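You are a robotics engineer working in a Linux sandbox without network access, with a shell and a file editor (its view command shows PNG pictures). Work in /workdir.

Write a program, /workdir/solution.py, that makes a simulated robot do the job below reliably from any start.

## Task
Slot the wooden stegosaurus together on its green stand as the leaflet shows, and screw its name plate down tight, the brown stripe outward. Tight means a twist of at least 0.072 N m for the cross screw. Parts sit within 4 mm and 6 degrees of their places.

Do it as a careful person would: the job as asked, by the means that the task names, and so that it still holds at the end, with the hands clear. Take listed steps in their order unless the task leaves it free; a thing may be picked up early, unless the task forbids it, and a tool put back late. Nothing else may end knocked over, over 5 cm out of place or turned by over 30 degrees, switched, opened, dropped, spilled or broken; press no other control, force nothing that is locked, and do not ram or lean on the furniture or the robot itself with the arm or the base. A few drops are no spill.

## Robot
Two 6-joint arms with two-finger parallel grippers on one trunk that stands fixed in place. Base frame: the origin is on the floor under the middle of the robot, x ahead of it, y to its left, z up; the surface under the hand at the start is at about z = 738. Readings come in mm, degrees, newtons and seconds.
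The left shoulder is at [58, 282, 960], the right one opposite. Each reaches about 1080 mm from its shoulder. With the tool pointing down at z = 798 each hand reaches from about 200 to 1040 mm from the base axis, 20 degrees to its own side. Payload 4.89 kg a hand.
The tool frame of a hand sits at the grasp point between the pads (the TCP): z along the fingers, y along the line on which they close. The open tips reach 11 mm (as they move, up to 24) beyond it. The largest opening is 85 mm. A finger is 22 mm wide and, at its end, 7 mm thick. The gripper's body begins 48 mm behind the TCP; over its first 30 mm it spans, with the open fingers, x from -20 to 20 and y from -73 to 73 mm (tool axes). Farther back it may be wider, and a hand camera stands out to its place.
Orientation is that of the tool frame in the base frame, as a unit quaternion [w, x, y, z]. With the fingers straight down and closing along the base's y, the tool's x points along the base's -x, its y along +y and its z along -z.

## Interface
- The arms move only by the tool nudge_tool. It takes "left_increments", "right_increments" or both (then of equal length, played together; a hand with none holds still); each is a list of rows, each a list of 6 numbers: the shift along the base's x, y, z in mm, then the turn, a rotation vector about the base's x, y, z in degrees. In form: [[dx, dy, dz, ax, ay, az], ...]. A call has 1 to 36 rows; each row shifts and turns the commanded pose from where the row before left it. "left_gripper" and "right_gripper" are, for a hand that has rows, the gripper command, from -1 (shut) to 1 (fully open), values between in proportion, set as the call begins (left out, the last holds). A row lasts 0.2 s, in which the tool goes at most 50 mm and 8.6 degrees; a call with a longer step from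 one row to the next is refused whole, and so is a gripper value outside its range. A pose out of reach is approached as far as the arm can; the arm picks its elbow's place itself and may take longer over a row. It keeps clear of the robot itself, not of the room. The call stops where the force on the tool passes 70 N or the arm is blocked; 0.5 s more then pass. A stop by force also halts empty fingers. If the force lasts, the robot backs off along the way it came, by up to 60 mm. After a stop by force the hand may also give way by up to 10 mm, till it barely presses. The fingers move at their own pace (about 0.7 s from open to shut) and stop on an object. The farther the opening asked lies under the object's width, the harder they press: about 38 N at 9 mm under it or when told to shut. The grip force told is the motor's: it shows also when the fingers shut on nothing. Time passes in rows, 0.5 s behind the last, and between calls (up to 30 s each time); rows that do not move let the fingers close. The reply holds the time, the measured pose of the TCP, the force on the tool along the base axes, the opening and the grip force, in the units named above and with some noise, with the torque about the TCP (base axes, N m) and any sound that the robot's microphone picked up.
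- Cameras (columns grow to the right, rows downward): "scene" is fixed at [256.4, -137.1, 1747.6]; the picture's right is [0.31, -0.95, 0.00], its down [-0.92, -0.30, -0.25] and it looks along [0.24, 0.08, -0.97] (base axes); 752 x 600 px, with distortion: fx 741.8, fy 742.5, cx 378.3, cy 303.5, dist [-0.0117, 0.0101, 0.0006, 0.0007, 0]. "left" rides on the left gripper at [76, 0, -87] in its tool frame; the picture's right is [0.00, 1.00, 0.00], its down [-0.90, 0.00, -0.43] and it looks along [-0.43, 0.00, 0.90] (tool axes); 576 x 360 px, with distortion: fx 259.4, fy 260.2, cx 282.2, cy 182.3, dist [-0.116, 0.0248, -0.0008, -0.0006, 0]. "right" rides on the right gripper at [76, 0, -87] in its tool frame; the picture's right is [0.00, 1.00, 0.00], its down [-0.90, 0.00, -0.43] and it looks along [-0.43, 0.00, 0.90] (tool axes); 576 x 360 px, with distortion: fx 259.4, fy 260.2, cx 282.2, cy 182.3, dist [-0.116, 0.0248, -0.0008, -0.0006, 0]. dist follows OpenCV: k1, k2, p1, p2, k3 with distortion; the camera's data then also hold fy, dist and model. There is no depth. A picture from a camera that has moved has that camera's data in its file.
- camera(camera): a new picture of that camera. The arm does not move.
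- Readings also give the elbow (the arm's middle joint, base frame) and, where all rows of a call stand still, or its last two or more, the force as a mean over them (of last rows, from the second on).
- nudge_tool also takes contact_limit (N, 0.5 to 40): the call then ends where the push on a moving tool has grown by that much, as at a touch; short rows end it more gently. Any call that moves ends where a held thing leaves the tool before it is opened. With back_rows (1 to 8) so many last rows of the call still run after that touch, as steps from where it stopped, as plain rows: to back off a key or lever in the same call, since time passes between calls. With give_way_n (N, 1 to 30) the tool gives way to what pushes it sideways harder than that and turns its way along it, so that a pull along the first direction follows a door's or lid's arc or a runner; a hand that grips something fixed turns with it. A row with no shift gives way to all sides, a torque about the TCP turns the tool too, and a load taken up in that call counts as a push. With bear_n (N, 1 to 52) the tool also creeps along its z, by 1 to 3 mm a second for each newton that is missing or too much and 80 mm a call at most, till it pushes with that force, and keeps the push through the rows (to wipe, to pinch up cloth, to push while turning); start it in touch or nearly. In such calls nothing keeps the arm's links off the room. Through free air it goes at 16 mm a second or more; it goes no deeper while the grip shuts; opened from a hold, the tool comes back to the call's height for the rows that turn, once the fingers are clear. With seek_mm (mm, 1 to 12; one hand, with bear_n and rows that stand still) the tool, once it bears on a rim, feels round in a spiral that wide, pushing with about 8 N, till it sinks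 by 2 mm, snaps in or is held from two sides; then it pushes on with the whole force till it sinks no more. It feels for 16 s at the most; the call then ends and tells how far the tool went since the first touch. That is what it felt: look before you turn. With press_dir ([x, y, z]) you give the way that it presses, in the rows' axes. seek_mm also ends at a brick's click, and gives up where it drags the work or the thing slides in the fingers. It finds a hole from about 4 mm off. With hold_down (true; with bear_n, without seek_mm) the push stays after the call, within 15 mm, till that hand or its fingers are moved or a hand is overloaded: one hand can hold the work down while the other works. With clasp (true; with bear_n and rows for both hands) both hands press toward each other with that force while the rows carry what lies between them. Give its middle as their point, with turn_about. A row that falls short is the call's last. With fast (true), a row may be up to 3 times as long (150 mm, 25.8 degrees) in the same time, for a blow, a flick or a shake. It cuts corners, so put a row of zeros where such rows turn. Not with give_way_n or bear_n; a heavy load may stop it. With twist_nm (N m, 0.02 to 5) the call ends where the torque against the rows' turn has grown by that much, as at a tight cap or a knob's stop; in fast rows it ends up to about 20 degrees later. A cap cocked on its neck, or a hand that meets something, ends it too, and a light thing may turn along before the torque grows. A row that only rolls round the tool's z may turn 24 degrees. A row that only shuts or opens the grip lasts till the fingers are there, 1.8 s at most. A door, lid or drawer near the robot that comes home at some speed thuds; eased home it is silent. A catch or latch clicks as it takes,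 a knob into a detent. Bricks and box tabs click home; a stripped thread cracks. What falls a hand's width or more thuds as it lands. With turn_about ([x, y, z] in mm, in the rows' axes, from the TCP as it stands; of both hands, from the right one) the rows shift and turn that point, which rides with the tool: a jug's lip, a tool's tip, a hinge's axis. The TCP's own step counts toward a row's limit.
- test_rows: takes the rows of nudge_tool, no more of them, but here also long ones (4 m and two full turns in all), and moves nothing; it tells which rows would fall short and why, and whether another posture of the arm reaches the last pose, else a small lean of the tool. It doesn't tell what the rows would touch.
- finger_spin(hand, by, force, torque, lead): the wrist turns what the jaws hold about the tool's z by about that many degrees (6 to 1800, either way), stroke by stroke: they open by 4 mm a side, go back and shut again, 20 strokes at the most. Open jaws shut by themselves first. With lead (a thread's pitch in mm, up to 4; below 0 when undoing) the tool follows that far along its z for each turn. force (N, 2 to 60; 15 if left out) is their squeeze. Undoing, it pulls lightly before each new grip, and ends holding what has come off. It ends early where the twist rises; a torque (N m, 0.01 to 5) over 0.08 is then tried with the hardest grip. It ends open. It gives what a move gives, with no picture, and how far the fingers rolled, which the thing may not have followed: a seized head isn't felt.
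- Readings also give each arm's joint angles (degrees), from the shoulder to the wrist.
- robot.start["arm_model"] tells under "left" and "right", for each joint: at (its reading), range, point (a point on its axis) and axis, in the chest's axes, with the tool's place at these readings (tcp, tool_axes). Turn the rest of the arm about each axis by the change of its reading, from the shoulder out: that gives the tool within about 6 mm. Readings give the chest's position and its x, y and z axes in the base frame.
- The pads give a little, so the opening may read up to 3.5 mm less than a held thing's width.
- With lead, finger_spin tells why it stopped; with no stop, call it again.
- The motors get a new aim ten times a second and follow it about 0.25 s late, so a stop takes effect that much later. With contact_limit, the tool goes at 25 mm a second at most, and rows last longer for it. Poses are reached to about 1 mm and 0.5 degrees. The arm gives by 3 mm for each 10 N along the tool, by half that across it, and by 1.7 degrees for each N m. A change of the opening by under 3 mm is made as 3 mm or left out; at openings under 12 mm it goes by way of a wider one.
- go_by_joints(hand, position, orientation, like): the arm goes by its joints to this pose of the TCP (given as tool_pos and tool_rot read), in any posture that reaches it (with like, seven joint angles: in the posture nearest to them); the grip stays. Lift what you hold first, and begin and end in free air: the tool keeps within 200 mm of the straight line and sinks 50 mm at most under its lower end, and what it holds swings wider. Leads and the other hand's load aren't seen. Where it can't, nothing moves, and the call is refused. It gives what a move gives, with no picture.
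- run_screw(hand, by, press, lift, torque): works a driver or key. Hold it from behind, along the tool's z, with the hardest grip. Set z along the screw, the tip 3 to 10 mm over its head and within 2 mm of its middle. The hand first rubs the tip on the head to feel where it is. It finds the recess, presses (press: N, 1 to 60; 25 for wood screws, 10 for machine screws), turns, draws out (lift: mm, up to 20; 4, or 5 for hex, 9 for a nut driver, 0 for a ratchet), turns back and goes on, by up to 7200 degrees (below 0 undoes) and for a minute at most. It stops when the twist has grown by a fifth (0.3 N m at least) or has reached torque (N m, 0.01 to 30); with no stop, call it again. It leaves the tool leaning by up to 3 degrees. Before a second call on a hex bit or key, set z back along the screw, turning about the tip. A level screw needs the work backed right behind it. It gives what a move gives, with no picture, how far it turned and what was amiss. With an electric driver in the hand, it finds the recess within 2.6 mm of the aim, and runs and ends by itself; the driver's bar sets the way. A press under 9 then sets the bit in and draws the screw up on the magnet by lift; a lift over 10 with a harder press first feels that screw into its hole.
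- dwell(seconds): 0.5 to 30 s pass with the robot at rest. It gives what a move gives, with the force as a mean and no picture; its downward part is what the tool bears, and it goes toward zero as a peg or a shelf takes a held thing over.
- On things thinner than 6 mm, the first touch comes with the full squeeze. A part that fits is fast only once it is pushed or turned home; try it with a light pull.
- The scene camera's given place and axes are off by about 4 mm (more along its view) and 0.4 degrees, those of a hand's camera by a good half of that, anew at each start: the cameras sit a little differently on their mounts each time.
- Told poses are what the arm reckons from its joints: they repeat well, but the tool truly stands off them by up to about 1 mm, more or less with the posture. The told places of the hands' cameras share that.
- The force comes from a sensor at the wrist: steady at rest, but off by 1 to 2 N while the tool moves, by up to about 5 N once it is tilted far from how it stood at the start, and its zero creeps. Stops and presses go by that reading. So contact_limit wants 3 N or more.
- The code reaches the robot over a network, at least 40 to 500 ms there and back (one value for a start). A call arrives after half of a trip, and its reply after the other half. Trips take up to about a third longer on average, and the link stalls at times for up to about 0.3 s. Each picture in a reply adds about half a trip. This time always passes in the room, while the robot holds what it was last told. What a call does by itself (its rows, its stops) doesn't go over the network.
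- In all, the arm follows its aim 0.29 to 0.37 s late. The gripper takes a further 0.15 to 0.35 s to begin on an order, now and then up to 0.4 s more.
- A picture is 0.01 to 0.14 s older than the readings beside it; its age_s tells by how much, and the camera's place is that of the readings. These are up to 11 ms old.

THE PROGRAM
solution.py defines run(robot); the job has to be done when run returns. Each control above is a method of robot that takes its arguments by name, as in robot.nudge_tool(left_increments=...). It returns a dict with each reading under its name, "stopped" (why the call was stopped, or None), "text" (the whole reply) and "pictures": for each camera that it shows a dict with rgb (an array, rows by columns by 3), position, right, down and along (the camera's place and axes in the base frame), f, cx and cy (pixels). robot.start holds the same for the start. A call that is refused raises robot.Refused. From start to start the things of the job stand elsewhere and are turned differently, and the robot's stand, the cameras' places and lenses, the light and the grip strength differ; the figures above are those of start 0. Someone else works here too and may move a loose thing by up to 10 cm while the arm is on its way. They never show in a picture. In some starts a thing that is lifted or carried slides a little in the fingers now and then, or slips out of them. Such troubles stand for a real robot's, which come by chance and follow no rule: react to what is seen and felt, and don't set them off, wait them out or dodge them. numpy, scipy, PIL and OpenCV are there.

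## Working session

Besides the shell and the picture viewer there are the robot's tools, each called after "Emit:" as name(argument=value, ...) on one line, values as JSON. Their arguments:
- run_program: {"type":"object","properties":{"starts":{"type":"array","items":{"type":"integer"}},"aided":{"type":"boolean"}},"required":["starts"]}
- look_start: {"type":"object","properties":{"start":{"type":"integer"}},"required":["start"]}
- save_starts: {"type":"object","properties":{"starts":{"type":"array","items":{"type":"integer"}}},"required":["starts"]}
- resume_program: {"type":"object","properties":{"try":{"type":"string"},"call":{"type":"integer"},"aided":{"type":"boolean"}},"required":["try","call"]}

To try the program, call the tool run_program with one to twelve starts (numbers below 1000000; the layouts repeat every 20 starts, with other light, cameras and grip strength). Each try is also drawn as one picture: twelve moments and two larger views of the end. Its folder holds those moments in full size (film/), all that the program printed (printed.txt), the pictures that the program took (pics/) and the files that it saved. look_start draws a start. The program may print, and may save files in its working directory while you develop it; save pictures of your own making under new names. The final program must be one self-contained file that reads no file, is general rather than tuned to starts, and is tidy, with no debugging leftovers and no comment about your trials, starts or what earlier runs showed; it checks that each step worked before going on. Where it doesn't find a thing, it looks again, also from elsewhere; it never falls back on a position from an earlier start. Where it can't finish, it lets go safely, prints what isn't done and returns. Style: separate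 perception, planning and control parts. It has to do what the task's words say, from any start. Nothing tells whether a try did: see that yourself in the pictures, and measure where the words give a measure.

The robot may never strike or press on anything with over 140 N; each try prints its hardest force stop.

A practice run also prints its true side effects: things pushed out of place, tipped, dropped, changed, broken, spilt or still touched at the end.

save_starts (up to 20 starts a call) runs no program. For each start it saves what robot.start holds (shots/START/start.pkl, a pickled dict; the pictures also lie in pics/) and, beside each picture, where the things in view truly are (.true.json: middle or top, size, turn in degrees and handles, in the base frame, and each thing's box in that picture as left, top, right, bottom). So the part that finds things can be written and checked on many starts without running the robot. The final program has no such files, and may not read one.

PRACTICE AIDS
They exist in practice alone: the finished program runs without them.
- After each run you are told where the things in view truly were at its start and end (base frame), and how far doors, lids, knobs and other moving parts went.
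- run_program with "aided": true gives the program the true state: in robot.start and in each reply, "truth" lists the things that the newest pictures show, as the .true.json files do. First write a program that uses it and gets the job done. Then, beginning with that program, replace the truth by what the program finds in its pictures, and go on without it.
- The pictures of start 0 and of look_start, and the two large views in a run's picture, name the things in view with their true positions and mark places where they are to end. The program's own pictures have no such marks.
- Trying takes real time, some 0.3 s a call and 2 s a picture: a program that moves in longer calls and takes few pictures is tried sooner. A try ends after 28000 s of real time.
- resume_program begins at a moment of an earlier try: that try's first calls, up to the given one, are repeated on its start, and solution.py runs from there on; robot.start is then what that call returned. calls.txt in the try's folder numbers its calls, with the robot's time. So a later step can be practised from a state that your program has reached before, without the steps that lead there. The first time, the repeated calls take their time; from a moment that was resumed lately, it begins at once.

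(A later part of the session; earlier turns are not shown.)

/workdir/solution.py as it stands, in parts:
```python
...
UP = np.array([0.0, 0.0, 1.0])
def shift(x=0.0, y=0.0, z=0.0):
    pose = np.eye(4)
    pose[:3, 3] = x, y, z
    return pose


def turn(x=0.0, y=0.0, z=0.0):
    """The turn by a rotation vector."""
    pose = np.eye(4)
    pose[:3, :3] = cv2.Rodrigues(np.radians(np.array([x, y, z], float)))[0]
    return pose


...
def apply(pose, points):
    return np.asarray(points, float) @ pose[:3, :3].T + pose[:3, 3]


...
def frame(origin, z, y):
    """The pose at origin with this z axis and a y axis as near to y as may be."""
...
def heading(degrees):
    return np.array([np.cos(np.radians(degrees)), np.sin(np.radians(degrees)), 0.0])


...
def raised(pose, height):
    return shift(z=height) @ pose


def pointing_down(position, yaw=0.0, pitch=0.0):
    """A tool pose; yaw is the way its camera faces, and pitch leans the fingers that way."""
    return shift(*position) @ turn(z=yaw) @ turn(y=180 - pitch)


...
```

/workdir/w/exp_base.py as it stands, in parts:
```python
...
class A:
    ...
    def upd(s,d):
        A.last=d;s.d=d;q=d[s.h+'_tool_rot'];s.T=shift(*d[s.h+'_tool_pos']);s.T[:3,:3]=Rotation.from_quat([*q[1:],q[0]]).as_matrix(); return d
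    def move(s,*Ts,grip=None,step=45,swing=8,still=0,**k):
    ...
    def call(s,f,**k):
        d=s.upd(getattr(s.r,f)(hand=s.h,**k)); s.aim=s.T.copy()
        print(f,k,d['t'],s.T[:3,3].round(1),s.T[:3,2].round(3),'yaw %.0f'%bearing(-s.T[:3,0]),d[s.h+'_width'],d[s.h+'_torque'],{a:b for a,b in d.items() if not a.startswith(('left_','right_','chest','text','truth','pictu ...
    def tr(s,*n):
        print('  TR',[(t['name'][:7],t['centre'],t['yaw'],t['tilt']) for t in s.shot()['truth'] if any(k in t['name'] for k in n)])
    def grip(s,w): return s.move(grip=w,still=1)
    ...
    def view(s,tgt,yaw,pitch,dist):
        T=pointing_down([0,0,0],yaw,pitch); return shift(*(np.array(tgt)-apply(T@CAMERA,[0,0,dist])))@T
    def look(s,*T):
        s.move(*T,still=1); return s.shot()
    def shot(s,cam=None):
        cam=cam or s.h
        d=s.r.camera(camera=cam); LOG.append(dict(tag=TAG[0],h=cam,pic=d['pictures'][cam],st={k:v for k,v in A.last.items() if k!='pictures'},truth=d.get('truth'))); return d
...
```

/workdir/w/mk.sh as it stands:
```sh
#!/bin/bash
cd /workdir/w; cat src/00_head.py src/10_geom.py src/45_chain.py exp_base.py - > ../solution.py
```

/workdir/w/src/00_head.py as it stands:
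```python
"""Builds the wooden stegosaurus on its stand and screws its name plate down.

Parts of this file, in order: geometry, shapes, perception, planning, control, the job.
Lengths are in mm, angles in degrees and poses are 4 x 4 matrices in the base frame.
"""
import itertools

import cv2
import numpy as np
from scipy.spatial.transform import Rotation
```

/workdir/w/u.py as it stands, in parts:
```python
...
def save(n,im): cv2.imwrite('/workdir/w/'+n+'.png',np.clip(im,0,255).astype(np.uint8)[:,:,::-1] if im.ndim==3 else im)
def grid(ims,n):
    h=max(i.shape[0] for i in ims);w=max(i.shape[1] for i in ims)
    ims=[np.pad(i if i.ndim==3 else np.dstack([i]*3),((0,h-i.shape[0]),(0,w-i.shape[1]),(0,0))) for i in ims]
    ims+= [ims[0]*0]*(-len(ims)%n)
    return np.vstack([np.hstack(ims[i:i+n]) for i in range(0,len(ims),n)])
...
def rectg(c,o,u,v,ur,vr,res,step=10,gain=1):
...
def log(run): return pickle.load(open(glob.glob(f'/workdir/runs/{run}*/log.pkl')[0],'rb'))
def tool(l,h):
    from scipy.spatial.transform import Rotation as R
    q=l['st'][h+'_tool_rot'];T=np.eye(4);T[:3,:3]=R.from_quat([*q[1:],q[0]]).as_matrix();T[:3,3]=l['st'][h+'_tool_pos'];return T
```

View /workdir/w/a.png

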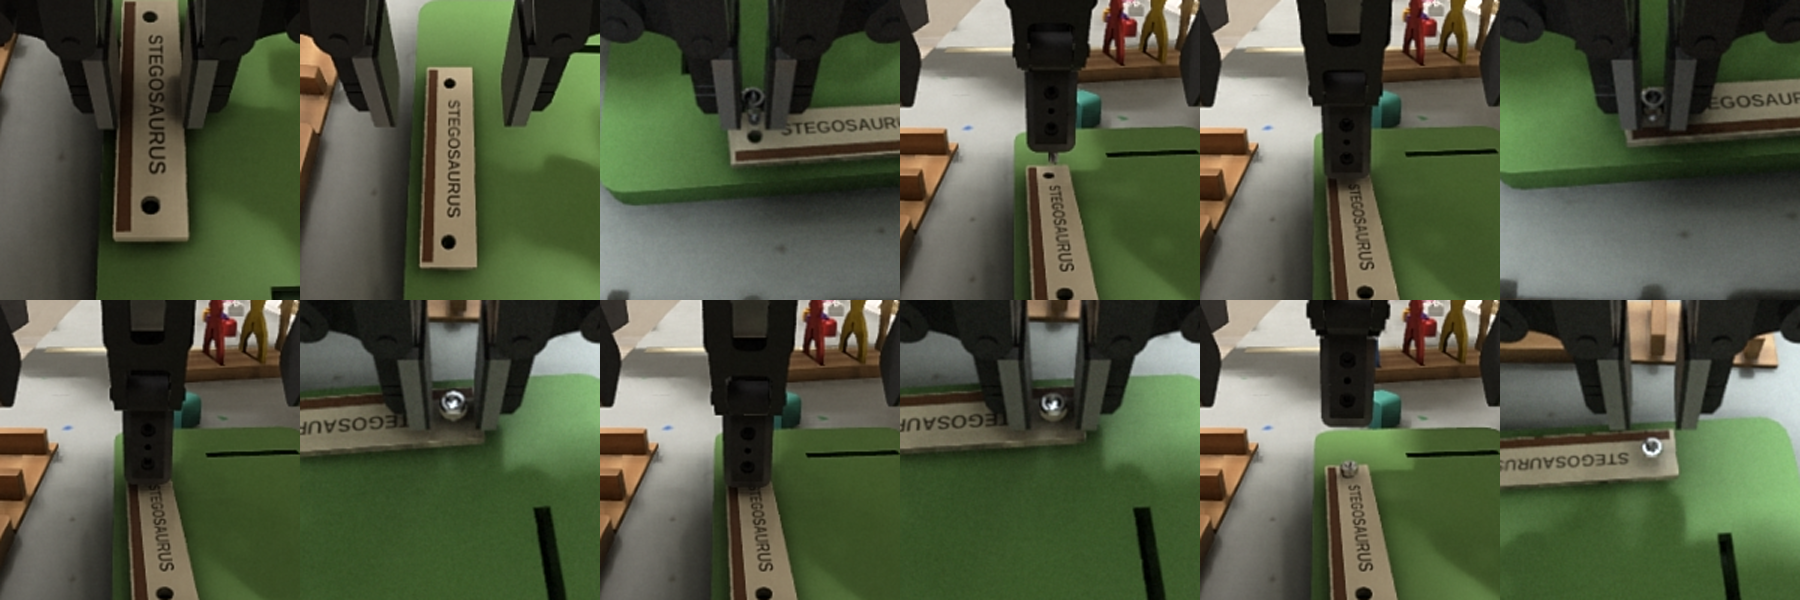

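```bash
cd /workdir/w
./mk.sh <<'E'
def go(robot):
    L=A(robot,'left');R=A(robot,'right')
    home={L:pointing_down([450,330,1030]),R:pointing_down([450,-380,1030])}
    print(robot.start['left_joint angles'])
    L.move(raised(L.aim,150),grip=85);L.move(home[L])
    ST=shift(438.5,-73,757)@turn(z=-85.6)
    d=heading(68)*np.sin(np.radians(7))-UP*np.cos(np.radians(7));c=np.array([302,-213,793.])
    G=frame(c-d*(47.5-12),d,heading(68))
    if G[0,0]>0:G=G@turn(z=180)
    for yaw,p in ((0,-25),(0,15),(90,15)): R.look(R.view(c+[0,0,25],yaw,p,200))
    R.move(G@shift(z=-120),G@shift(z=-50),grip=56);R.shot();R.move(G,step=8,contact_limit=5);R.grip(0);R.tr('stubby');R.move(raised(G,120))
    H=pointing_down(apply(ST,[-38,-43,10+83+10]),0)
    R.move(raised(H,80),H,still=1);R.tr('stubby')
    L.look(L.view(apply(ST,[-38,-43,30]),-90,35,190))
    for yaw in (90,-90,0): R.move(pointing_down(H[:3,3],yaw),still=1);L.shot()
E
```

```text
(no output)
```

Emit:
resume_program(try="009_start6", call=133, aided=true)

```text
start 6: the program ran to its end; ended at 361 s after 24 calls; force stops 0; side effects: dino driver is still touched; picture: runs/010_start6/film.png
truly, at the start (base frame, mm): dinosaur stand middle [439.0, -73.0, 749.0], turned -86.0 degrees; short leg frame middle [509.0, -323.0, 787.0], turned 6.0 degrees; tall leg frame middle [550.0, 232.0, 795.0], turned 12.0 degrees; red rib middle [460.0, 212.0, 784.0], turned 12.0 degrees; orange rib middle [463.0, -327.0, 794.0], turned 6.0 degrees; yellow rib middle [505.0, 222.0, 789.0], turned 12.0 degrees; blue rib middle [416.0, 202.0, 777.0], turned 12.0 degrees; tail spike piece middle [418.0, -332.0, 769.0], turned 6.0 degrees; dinosaur backbone middle [560.0, -40.0, 793.0], turned -90.0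 degrees; dinosaur head middle [408.0, 76.0, 752.0], turned -47.0 degrees; name plate middle [308.0, -10.0, 763.0], turned -92.0 degrees; cross screw middle [467.0, -234.0, 744.0], turned 23.0 degrees; cross screw middle [537.0, -257.0, 744.0], turned 137.0 degrees; backbone rest middle [560.0, -26.0, 771.0], turned -90.0 degrees; slotted stand middle [483.0, 217.0, 748.0], turned -78.0 degrees; stegosaurus leaflet middle [737.0, -47.0, 873.0], turned -90.0 degrees
truly, at the end (base frame, mm): dinosaur stand middle [438.0, -73.0, 749.0], turned -86.0 degrees; short leg frame middle [509.0, -323.0, 787.0], turned 6.0 degrees; tall leg frame middle [550.0, 232.0, 795.0], turned 12.0 degrees; red rib middle [460.0, 212.0, 784.0], turned 12.0 degrees; orange rib middle [463.0, -327.0, 794.0], turned 6.0 degrees; yellow rib middle [505.0, 222.0, 789.0], turned 12.0 degrees; blue rib middle [416.0, 202.0, 777.0], turned 12.0 degrees; tail spike piece middle [418.0, -332.0, 769.0], turned 6.0 degrees; dinosaur backbone middle [560.0, -41.0, 793.0], turned -90.0 degrees; dinosaur head middle [408.0, 77.0, 752.0], turned -47.0 degrees; name plate middle [395.0, -76.0, 759.0], turned -86.0 degrees; cross screw middle [393.0, -38.0, 759.0], turned -110.0 degrees; cross screw middle [537.0, -257.0, 744.0], turned 137.0 degrees; stubby screwdriver middle [400.0, -40.0, 823.0], turned -78.0 degrees; fittings stand middle [305.0, -106.0, 759.0], turned -91.0 degrees; backbone rest middle [560.0, -27.0, 771.0], turned -90.0 degrees
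```

```bash
cd /workdir; cat runs/010*/out.txt | cut -c1-300; tail -3 runs/010*/calls.txt; cd w; python3 -c "
from u import *
L=log('010')
a=np.hstack([l['pic']['rgb'][::-1,::-1][20:300,173:413] for l in L[:6]])
b=np.hstack([rectg(l['pic'],tool(l,'right')[:3,3],[1,0,0],[0,0,1],(-27,27),(-105,-40),.15,5) for l in L[6:]])
save('a',grid([a,b],1));print([tool(l,'right')[:3,3] for l in L[6:]])
"
```

```text
[40.3, 25.3, 0.0, 111.0, 135.5, 89.8, -139.6]
left 310.0 at [392.  -38.2 967.7] err [ 0.3  0.  -0.2] 0.2 F [0.3, 0.1, 0.0] w 85.1 0.0 []
right 331.1 at [ 297.6 -222.3  878.6] err [-0.5  0.4  0.7] 0.1 F [0.2, -0.5, 0.0] w 56.3 0.1 []
right 334.7 at [ 299.5 -216.7  828.8] err [-0.9  0.3  0.6] 0.2 F [-0.1, -0.5, 0.6] w 56.3 0.1 []
right 337.0 at [ 299.6 -216.7  829.1] err [-0.8  0.3  0.9] 0.2 F [-0.2, -0.6, 0.9] w 35.6 32.4 []
  TR [('stubby ', [302.0, -213.0, 793.0], 68.0, 84)]
  TR [('stubby ', [392.0, -39.0, 824.0], -109.0, 90)]
right 356.2 at [385.8 -38.4 860.7] err [-6.9  0.   0.7] 4.9 F [-22.6, -3.9, 1.0] w 35.6 31.6 []
right 360.0 at [399.3 -38.1 859.3] err [ 6.6  0.3 -0.7] 4.9 F [-0.4, 0.0, -0.7] w 35.6 32.0 []
155 356.6 s camera
156 360.0 s nudge_tool
157 360.3 s camera
[array([392.2, -39. , 860.6]), array([392.2, -38.9, 860.4]), array([385.8, -38.4, 860.7]), array([399.3, -38.1, 859.3])]
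```

View /workdir/w/a.png

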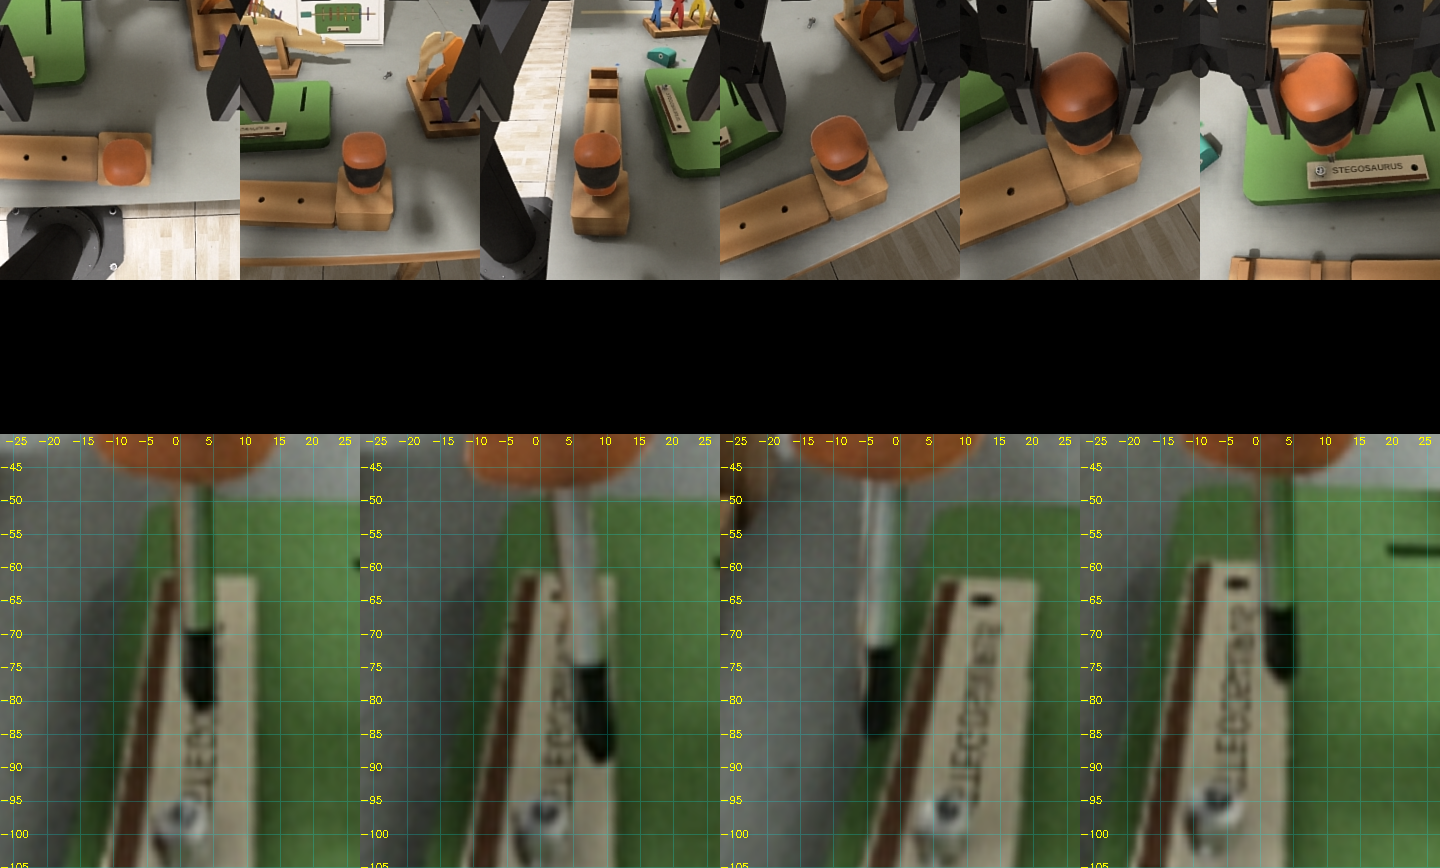

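```bash
cd /workdir/w
./mk.sh <<'E'
def go(robot):
    L=A(robot,'left');R=A(robot,'right')
    home={L:pointing_down([450,330,1030]),R:pointing_down([450,-380,1030])}
    L.move(raised(L.aim,150),grip=85);L.move(home[L])
    G=pointing_down([300.5,-216.7,829],-22)
    R.move(G@shift(z=-120),G@shift(z=-50),grip=56);R.move(G,step=8,contact_limit=5);R.grip(0);R.tr('stubby');R.move(raised(G,120))
    H=pointing_down([393,-38,767+85+5],0)
    R.move(raised(H,80),H,still=1);R.tr('stubby')
    L.look(L.view([393,-38,790],-90,35,280))
    for i in range(4):
        d=R.call('run_screw',by=1800,press=10,lift=4,torque=.12);L.tr('cross','plate','dinosaur stand','stubby');print(d['right_joint angles'],d['right_contact_force'])
        print(d['text'][-600:])
        if d['stopped']: break
E
```

```text
(no output)
```

Emit:
resume_program(try="009_start6", call=133, aided=true)

```text
start 6: the program ran to its end; ended at 450 s after 15 calls; force stops 0; side effects: dino driver is still touched; picture: runs/011_start6/film.png
truly, at the start (base frame, mm): dinosaur stand middle [439.0, -73.0, 749.0], turned -86.0 degrees; short leg frame middle [509.0, -323.0, 787.0], turned 6.0 degrees; tall leg frame middle [550.0, 232.0, 795.0], turned 12.0 degrees; red rib middle [460.0, 212.0, 784.0], turned 12.0 degrees; orange rib middle [463.0, -327.0, 794.0], turned 6.0 degrees; yellow rib middle [505.0, 222.0, 789.0], turned 12.0 degrees; blue rib middle [416.0, 202.0, 777.0], turned 12.0 degrees; tail spike piece middle [418.0, -332.0, 769.0], turned 6.0 degrees; dinosaur backbone middle [560.0, -40.0, 793.0], turned -90.0 degrees; dinosaur head middle [408.0, 76.0, 752.0], turned -47.0 degrees; name plate middle [308.0, -10.0, 763.0], turned -92.0 degrees; cross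 screw middle [467.0, -234.0, 744.0], turned 23.0 degrees; cross screw middle [537.0, -257.0, 744.0], turned 137.0 degrees; backbone rest middle [560.0, -26.0, 771.0], turned -90.0 degrees; slotted stand middle [483.0, 217.0, 748.0], turned -78.0 degrees; stegosaurus leaflet middle [737.0, -47.0, 873.0], turned -90.0 degrees
truly, at the end (base frame, mm): dinosaur stand middle [436.0, -75.0, 749.0], turned -85.0 degrees; short leg frame middle [509.0, -323.0, 787.0], turned 6.0 degrees; tall leg frame middle [550.0, 232.0, 795.0], turned 12.0 degrees; orange rib middle [463.0, -327.0, 794.0], turned 6.0 degrees; yellow rib middle [505.0, 222.0, 789.0], turned 12.0 degrees; blue rib middle [416.0, 202.0, 777.0], turned 12.0 degrees; dinosaur backbone middle [560.0, -41.0, 793.0], turned -90.0 degrees; dinosaur head middle [408.0, 77.0, 752.0], turned -47.0 degrees; name plate middle [393.0, -78.0, 759.0], turned -85.0 degrees; cross screw middle [390.0, -41.0, 757.0], turned -119.0 degrees; cross screw middle [537.0, -257.0, 744.0], turned 137.0 degrees; stubby screwdriver middle [392.0, -39.0, 810.0], turned 65.0 degrees; fittings stand middle [305.0, -105.0, 759.0], turned -91.0 degrees; backbone rest middle [560.0, -27.0, 771.0], turned -90.0 degrees; slotted stand middle [483.0, 217.0, 748.0], turned -78.0 degrees; slotted stand middle [463.0, -327.0, 748.0], turned -84.0 degrees
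```

```bash
cd /workdir; cat runs/011*/out.txt | grep -v '^right_\|^left_\|^chest'| cut -c1-700; tail -3 runs/011*/calls.txt; cd w; python3 -c "
from u import *
L=log('011')
save('a',np.hstack([rectg(l['pic'],[393,-38,761],[1,0,0],[0,0,1],(-27,27),(-15,60),.2,5) for l in L[2:]]))
"
```

```text
left 310.0 at [392.  -38.2 967.7] err [ 0.3  0.  -0.2] 0.2 F [0.3, 0.1, 0.0] w 85.1 0.0 []
right 319.9 at [ 300.  -216.4  878.6] err [-0.5  0.3 -0.4] 0.3 F [0.0, -0.2, 0.5] w 56.3 0.0 []
right 322.7 at [ 299.6 -216.5  829.1] err [-0.9  0.2  0.1] 0.3 F [-0.1, 0.0, 0.5] w 56.3 0.0 []
right 324.4 at [ 299.6 -216.5  829.3] err [-0.9  0.2  0.3] 0.3 F [-0.6, 0.1, 1.0] w 34.4 32.0 []
  TR [('stubby ', [302.0, -213.0, 793.0], 69.0, 83)]
  TR [('stubby ', [393.0, -34.0, 821.0], 93.0, 83)]
left 333.1 at [391.9  92.3 900.2] err [-1.1 -1.2 -0. ] 0.3 F [1.0, 0.6, -0.2] w 85.1 0.1 []
run_screw {'by': 1800, 'press': 10, 'lift': 4, 'torque': 0.12} 401.1 [392.3 -39.1 852.5] [ 0.     0.034 -0.999] yaw -110 34.4 [0.0, -0.05, -0.03] {'stopped': None, 't': 401.1, 'turned': 391.0}
  TR [('dinosau', [438.0, -74.0, 749.0], -86.0, 0), ('name pl', [395.0, -77.0, 759.0], -86.0, 0), ('cross s', [392.0, -39.0, 758.0], 180.0, 0), ('cross s', [537.0, -257.0, 744.0], 137.0, 77), ('stubby ', [395.0, -39.0, 817.0], 1.0, 83)]
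[32.7, 14.4, 0.0, 121.0, 136.4, 88.3, 142.6] [-0.4, -0.2, -1.0]
, 0.8, -0.1]
turned: 391.0
run_screw {'by': 1800, 'press': 10, 'lift': 4, 'torque': 0.12} 449.3 [390.5 -42.  845.8] [-0.025  0.014 -1.   ] yaw -50 34.4 [0.09, -0.04, -0.02] {'stopped': 'the twist has grown', 't': 449.3, 'turned': 722.0}
  TR [('dinosau', [436.0, -75.0, 749.0], -85.0, 0), ('name pl', [393.0, -78.0, 759.0], -85.0, 0), ('cross s', [390.0, -41.0, 757.0], -119.0, 0), ('cross s', [537.0, -257.0, 744.0], 137.0, 77), ('stubby ', [392.0, -39.0, 810.0], 65.0, 83)]
[32.6, 15.3, 0.0, 120.4, 134.9, 88.6, 82.1] [0.4, -0.2, 0.2]
0.12, -0.1]
turned: 722.0
stopped: the twist has grown
146 401.4 s camera
147 449.3 s run_screw
148 449.7 s camera
```

View /workdir/w/a.png

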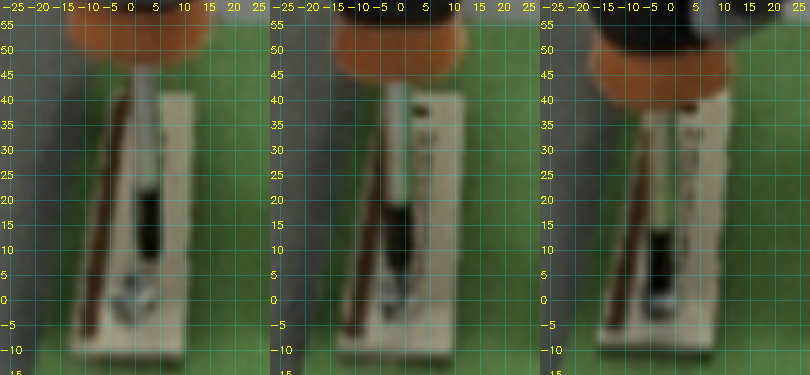

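```bash
cd /workdir/w; ./mk.sh <<'E'
def go(robot):
    L=A(robot,'left');R=A(robot,'right')
    def rep():
        d=R.upd(robot.dwell(seconds=1)); print('  dw',d['right_torque'],d['right_contact_force'],R.T[:3,3],d['right_joint angles'][-1],d.get('heard'),[(t['yaw']) for t in L.shot()['truth'] if t['name'] in('cross screw','dinosaur stand','name plate','stubby screwdriver')])
    rep()
    for i in range(14):
        R.aim=R.T.copy()
        d=R.upd(robot.nudge_tool(right_increments=[[0,0,0,*map(float,R.T[:3,2]*2)]]*3+[[0]*6]*3,bear_n=12,hold_down=True));print(d['right_torque'],d['right_contact_force'],d['stopped'],d.get('heard'));rep()
E
```

```text
(no output)
```

Emit:
resume_program(try="011_start6", call=147, aided=true)

```text
start 6: the program ran to its end; ended at 514 s after 44 calls; force stops 0; side effects: dino driver is still touched; picture: runs/012_start6/film.png
truly, at the start (base frame, mm): dinosaur stand middle [439.0, -73.0, 749.0], turned -86.0 degrees; short leg frame middle [509.0, -323.0, 787.0], turned 6.0 degrees; tall leg frame middle [550.0, 232.0, 795.0], turned 12.0 degrees; red rib middle [460.0, 212.0, 784.0], turned 12.0 degrees; orange rib middle [463.0, -327.0, 794.0], turned 6.0 degrees; yellow rib middle [505.0, 222.0, 789.0], turned 12.0 degrees; blue rib middle [416.0, 202.0, 777.0], turned 12.0 degrees; tail spike piece middle [418.0, -332.0, 769.0], turned 6.0 degrees; dinosaur backbone middle [560.0, -40.0, 793.0], turned -90.0 degrees; dinosaur head middle [408.0, 76.0, 752.0], turned -47.0 degrees; name plate middle [308.0, -10.0, 763.0], turned -92.0 degrees; cross screw middle [467.0, -234.0, 744.0], turned 23.0 degrees; cross screw middle [537.0, -257.0, 744.0], turned 137.0 degrees; backbone rest middle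 [560.0, -26.0, 771.0], turned -90.0 degrees; slotted stand middle [483.0, 217.0, 748.0], turned -78.0 degrees; stegosaurus leaflet middle [737.0, -47.0, 873.0], turned -90.0 degrees
truly, at the end (base frame, mm): dinosaur stand middle [418.0, -89.0, 749.0], turned -105.0 degrees; short leg frame middle [509.0, -323.0, 787.0], turned 6.0 degrees; tall leg frame middle [550.0, 232.0, 795.0], turned 12.0 degrees; orange rib middle [463.0, -327.0, 794.0], turned 6.0 degrees; yellow rib middle [505.0, 222.0, 789.0], turned 12.0 degrees; dinosaur backbone middle [560.0, -41.0, 793.0], turned -90.0 degrees; dinosaur head middle [408.0, 77.0, 752.0], turned -47.0 degrees; name plate middle [375.0, -78.0, 759.0], turned -106.0 degrees; cross screw middle [386.0, -41.0, 757.0], turned 165.0 degrees; cross screw middle [537.0, -257.0, 744.0], turned 137.0 degrees; stubby screwdriver middle [392.0, -43.0, 810.0], turned -42.0 degrees; fittings stand middle [305.0, -105.0, 759.0], turned -91.0 degrees; backbone rest middle [560.0, -27.0, 771.0], turned -90.0 degrees; slotted stand middle [483.0, 217.0, 748.0], turned -78.0 degrees; slotted stand middle [463.0, -327.0, 748.0], turned -84.0 degrees; stegosaurus leaflet middle [737.0, -47.0, 873.0], turned -90.0 degrees
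```

```bash
cd /workdir; cat runs/012*/out.txt | cut -c1-200
```

```text
  dw [0.08, -0.02, -0.02] [-0.2, -0.8, -0.5] [390.7 -41.9 845.9] 82.2 None [-85.0, -85.0, -119.0, 137.0, 65.0]
[-0.2, 0.25, 0.05] [-1.8, -1.2, 12.1] None None
  dw [-0.15, 0.17, 0.02] [-2.1, -1.4, 12.3] [391.1 -41.3 845.8] 88.0 None [-85.0, -85.0, -119.0, 137.0, 60.0]
[0.04, 0.16, 0.21] [-1.9, 0.1, 12.8] None None
  dw [0.06, 0.13, 0.14] [-1.8, -0.3, 12.7] [390.8 -41.2 845.8] 93.9 None [-85.0, -85.0, -124.0, 137.0, 52.0]
[-0.01, 0.13, 0.21] [-0.9, 0.5, 10.4] None None
  dw [-0.02, 0.08, 0.17] [-1.1, 0.7, 10.6] [391.3 -41.2 845.8] 99.6 None [-85.0, -85.0, -130.0, 137.0, 48.0]
[0.08, 0.05, 0.26] [0.7, 0.6, 9.5] None None
  dw [0.06, 0.07, 0.21] [0.7, 0.5, 11.8] [391.2 -41.1 845.7] 105.6 None [-85.0, -85.0, -135.0, 137.0, 42.0]
[0.07, 0.04, 0.31] [0.4, 0.1, 11.5] None None
  dw [0.04, 0.04, 0.23] [0.4, 0.3, 11.4] [391.3 -41.  845.7] 111.7 None [-85.0, -85.0, -141.0, 137.0, 35.0]
[0.1, -0.07, 0.41] [0.7, 1.3, 8.2] None None
  dw [0.13, 0.01, 0.32] [0.7, 0.3, 11.4] [391.6 -40.8 845.8] 117.6 None [-86.0, -86.0, -147.0, 137.0, 28.0]
[0.01, -0.05, 0.39] [0.4, 0.2, 11.9] None None
  dw [0.01, -0.1, 0.29] [0.1, 0.4, 11.4] [391.7 -41.  845.8] 123.5 None [-86.0, -86.0, -153.0, 137.0, 23.0]
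[0.08, -0.03, 0.26] [-0.1, 1.5, 9.3] None None
  dw [0.08, 0.02, 0.21] [0.2, 0.7, 11.9] [391.5 -40.6 845.8] 129.6 None [-86.0, -86.0, -159.0, 137.0, 14.0]
[0.06, 0.02, 0.44] [-0.1, -0.2, 9.4] None None
  dw [0.04, 0.15, 0.33] [-1.2, 0.1, 12.2] [390.9 -41.2 845.9] 135.5 None [-88.0, -88.0, -165.0, 137.0, 10.0]
[-0.01, 0.13, 0.45] [-1.4, 0.6, 9.7] None None
  dw [-0.04, 0.16, 0.35] [-1.9, 0.8, 12.4] [390.7 -41.5 845.9] 141.3 None [-90.0, -91.0, -171.0, 137.0, 3.0]
[0.1, 0.1, 0.45] [-1.8, -0.5, 9.9] None None
  dw [0.1, 0.08, 0.37] [-1.6, -0.3, 9.9] [391.4 -40.6 845.9] 147.4 None [-93.0, -94.0, -177.0, 137.0, -11.0]
[0.05, 0.16, 0.46] [-2.1, 0.1, 12.6] None None
  dw [0.11, 0.13, 0.35] [-1.7, 0.4, 10.1] [390.2 -40.8 845.9] 153.6 None [-98.0, -99.0, 177.0, 137.0, -19.0]
[0.01, 0.16, 0.42] [-1.8, 0.0, 11.9] None None
  dw [0.02, 0.15, 0.33] [-1.5, 0.3, 12.1] [390.4 -41.1 845.8] 159.1 None [-102.0, -102.0, 171.0, 137.0, -28.0]
[0.05, 0.12, 0.42] [-1.8, 0.1, 9.6] None None
  dw [0.1, 0.15, 0.4] [-1.8, 0.5, 12.1] [390.7 -40.8 845.6] 165.1 None [-105.0, -106.0, 165.0, 137.0, -42.0]
```

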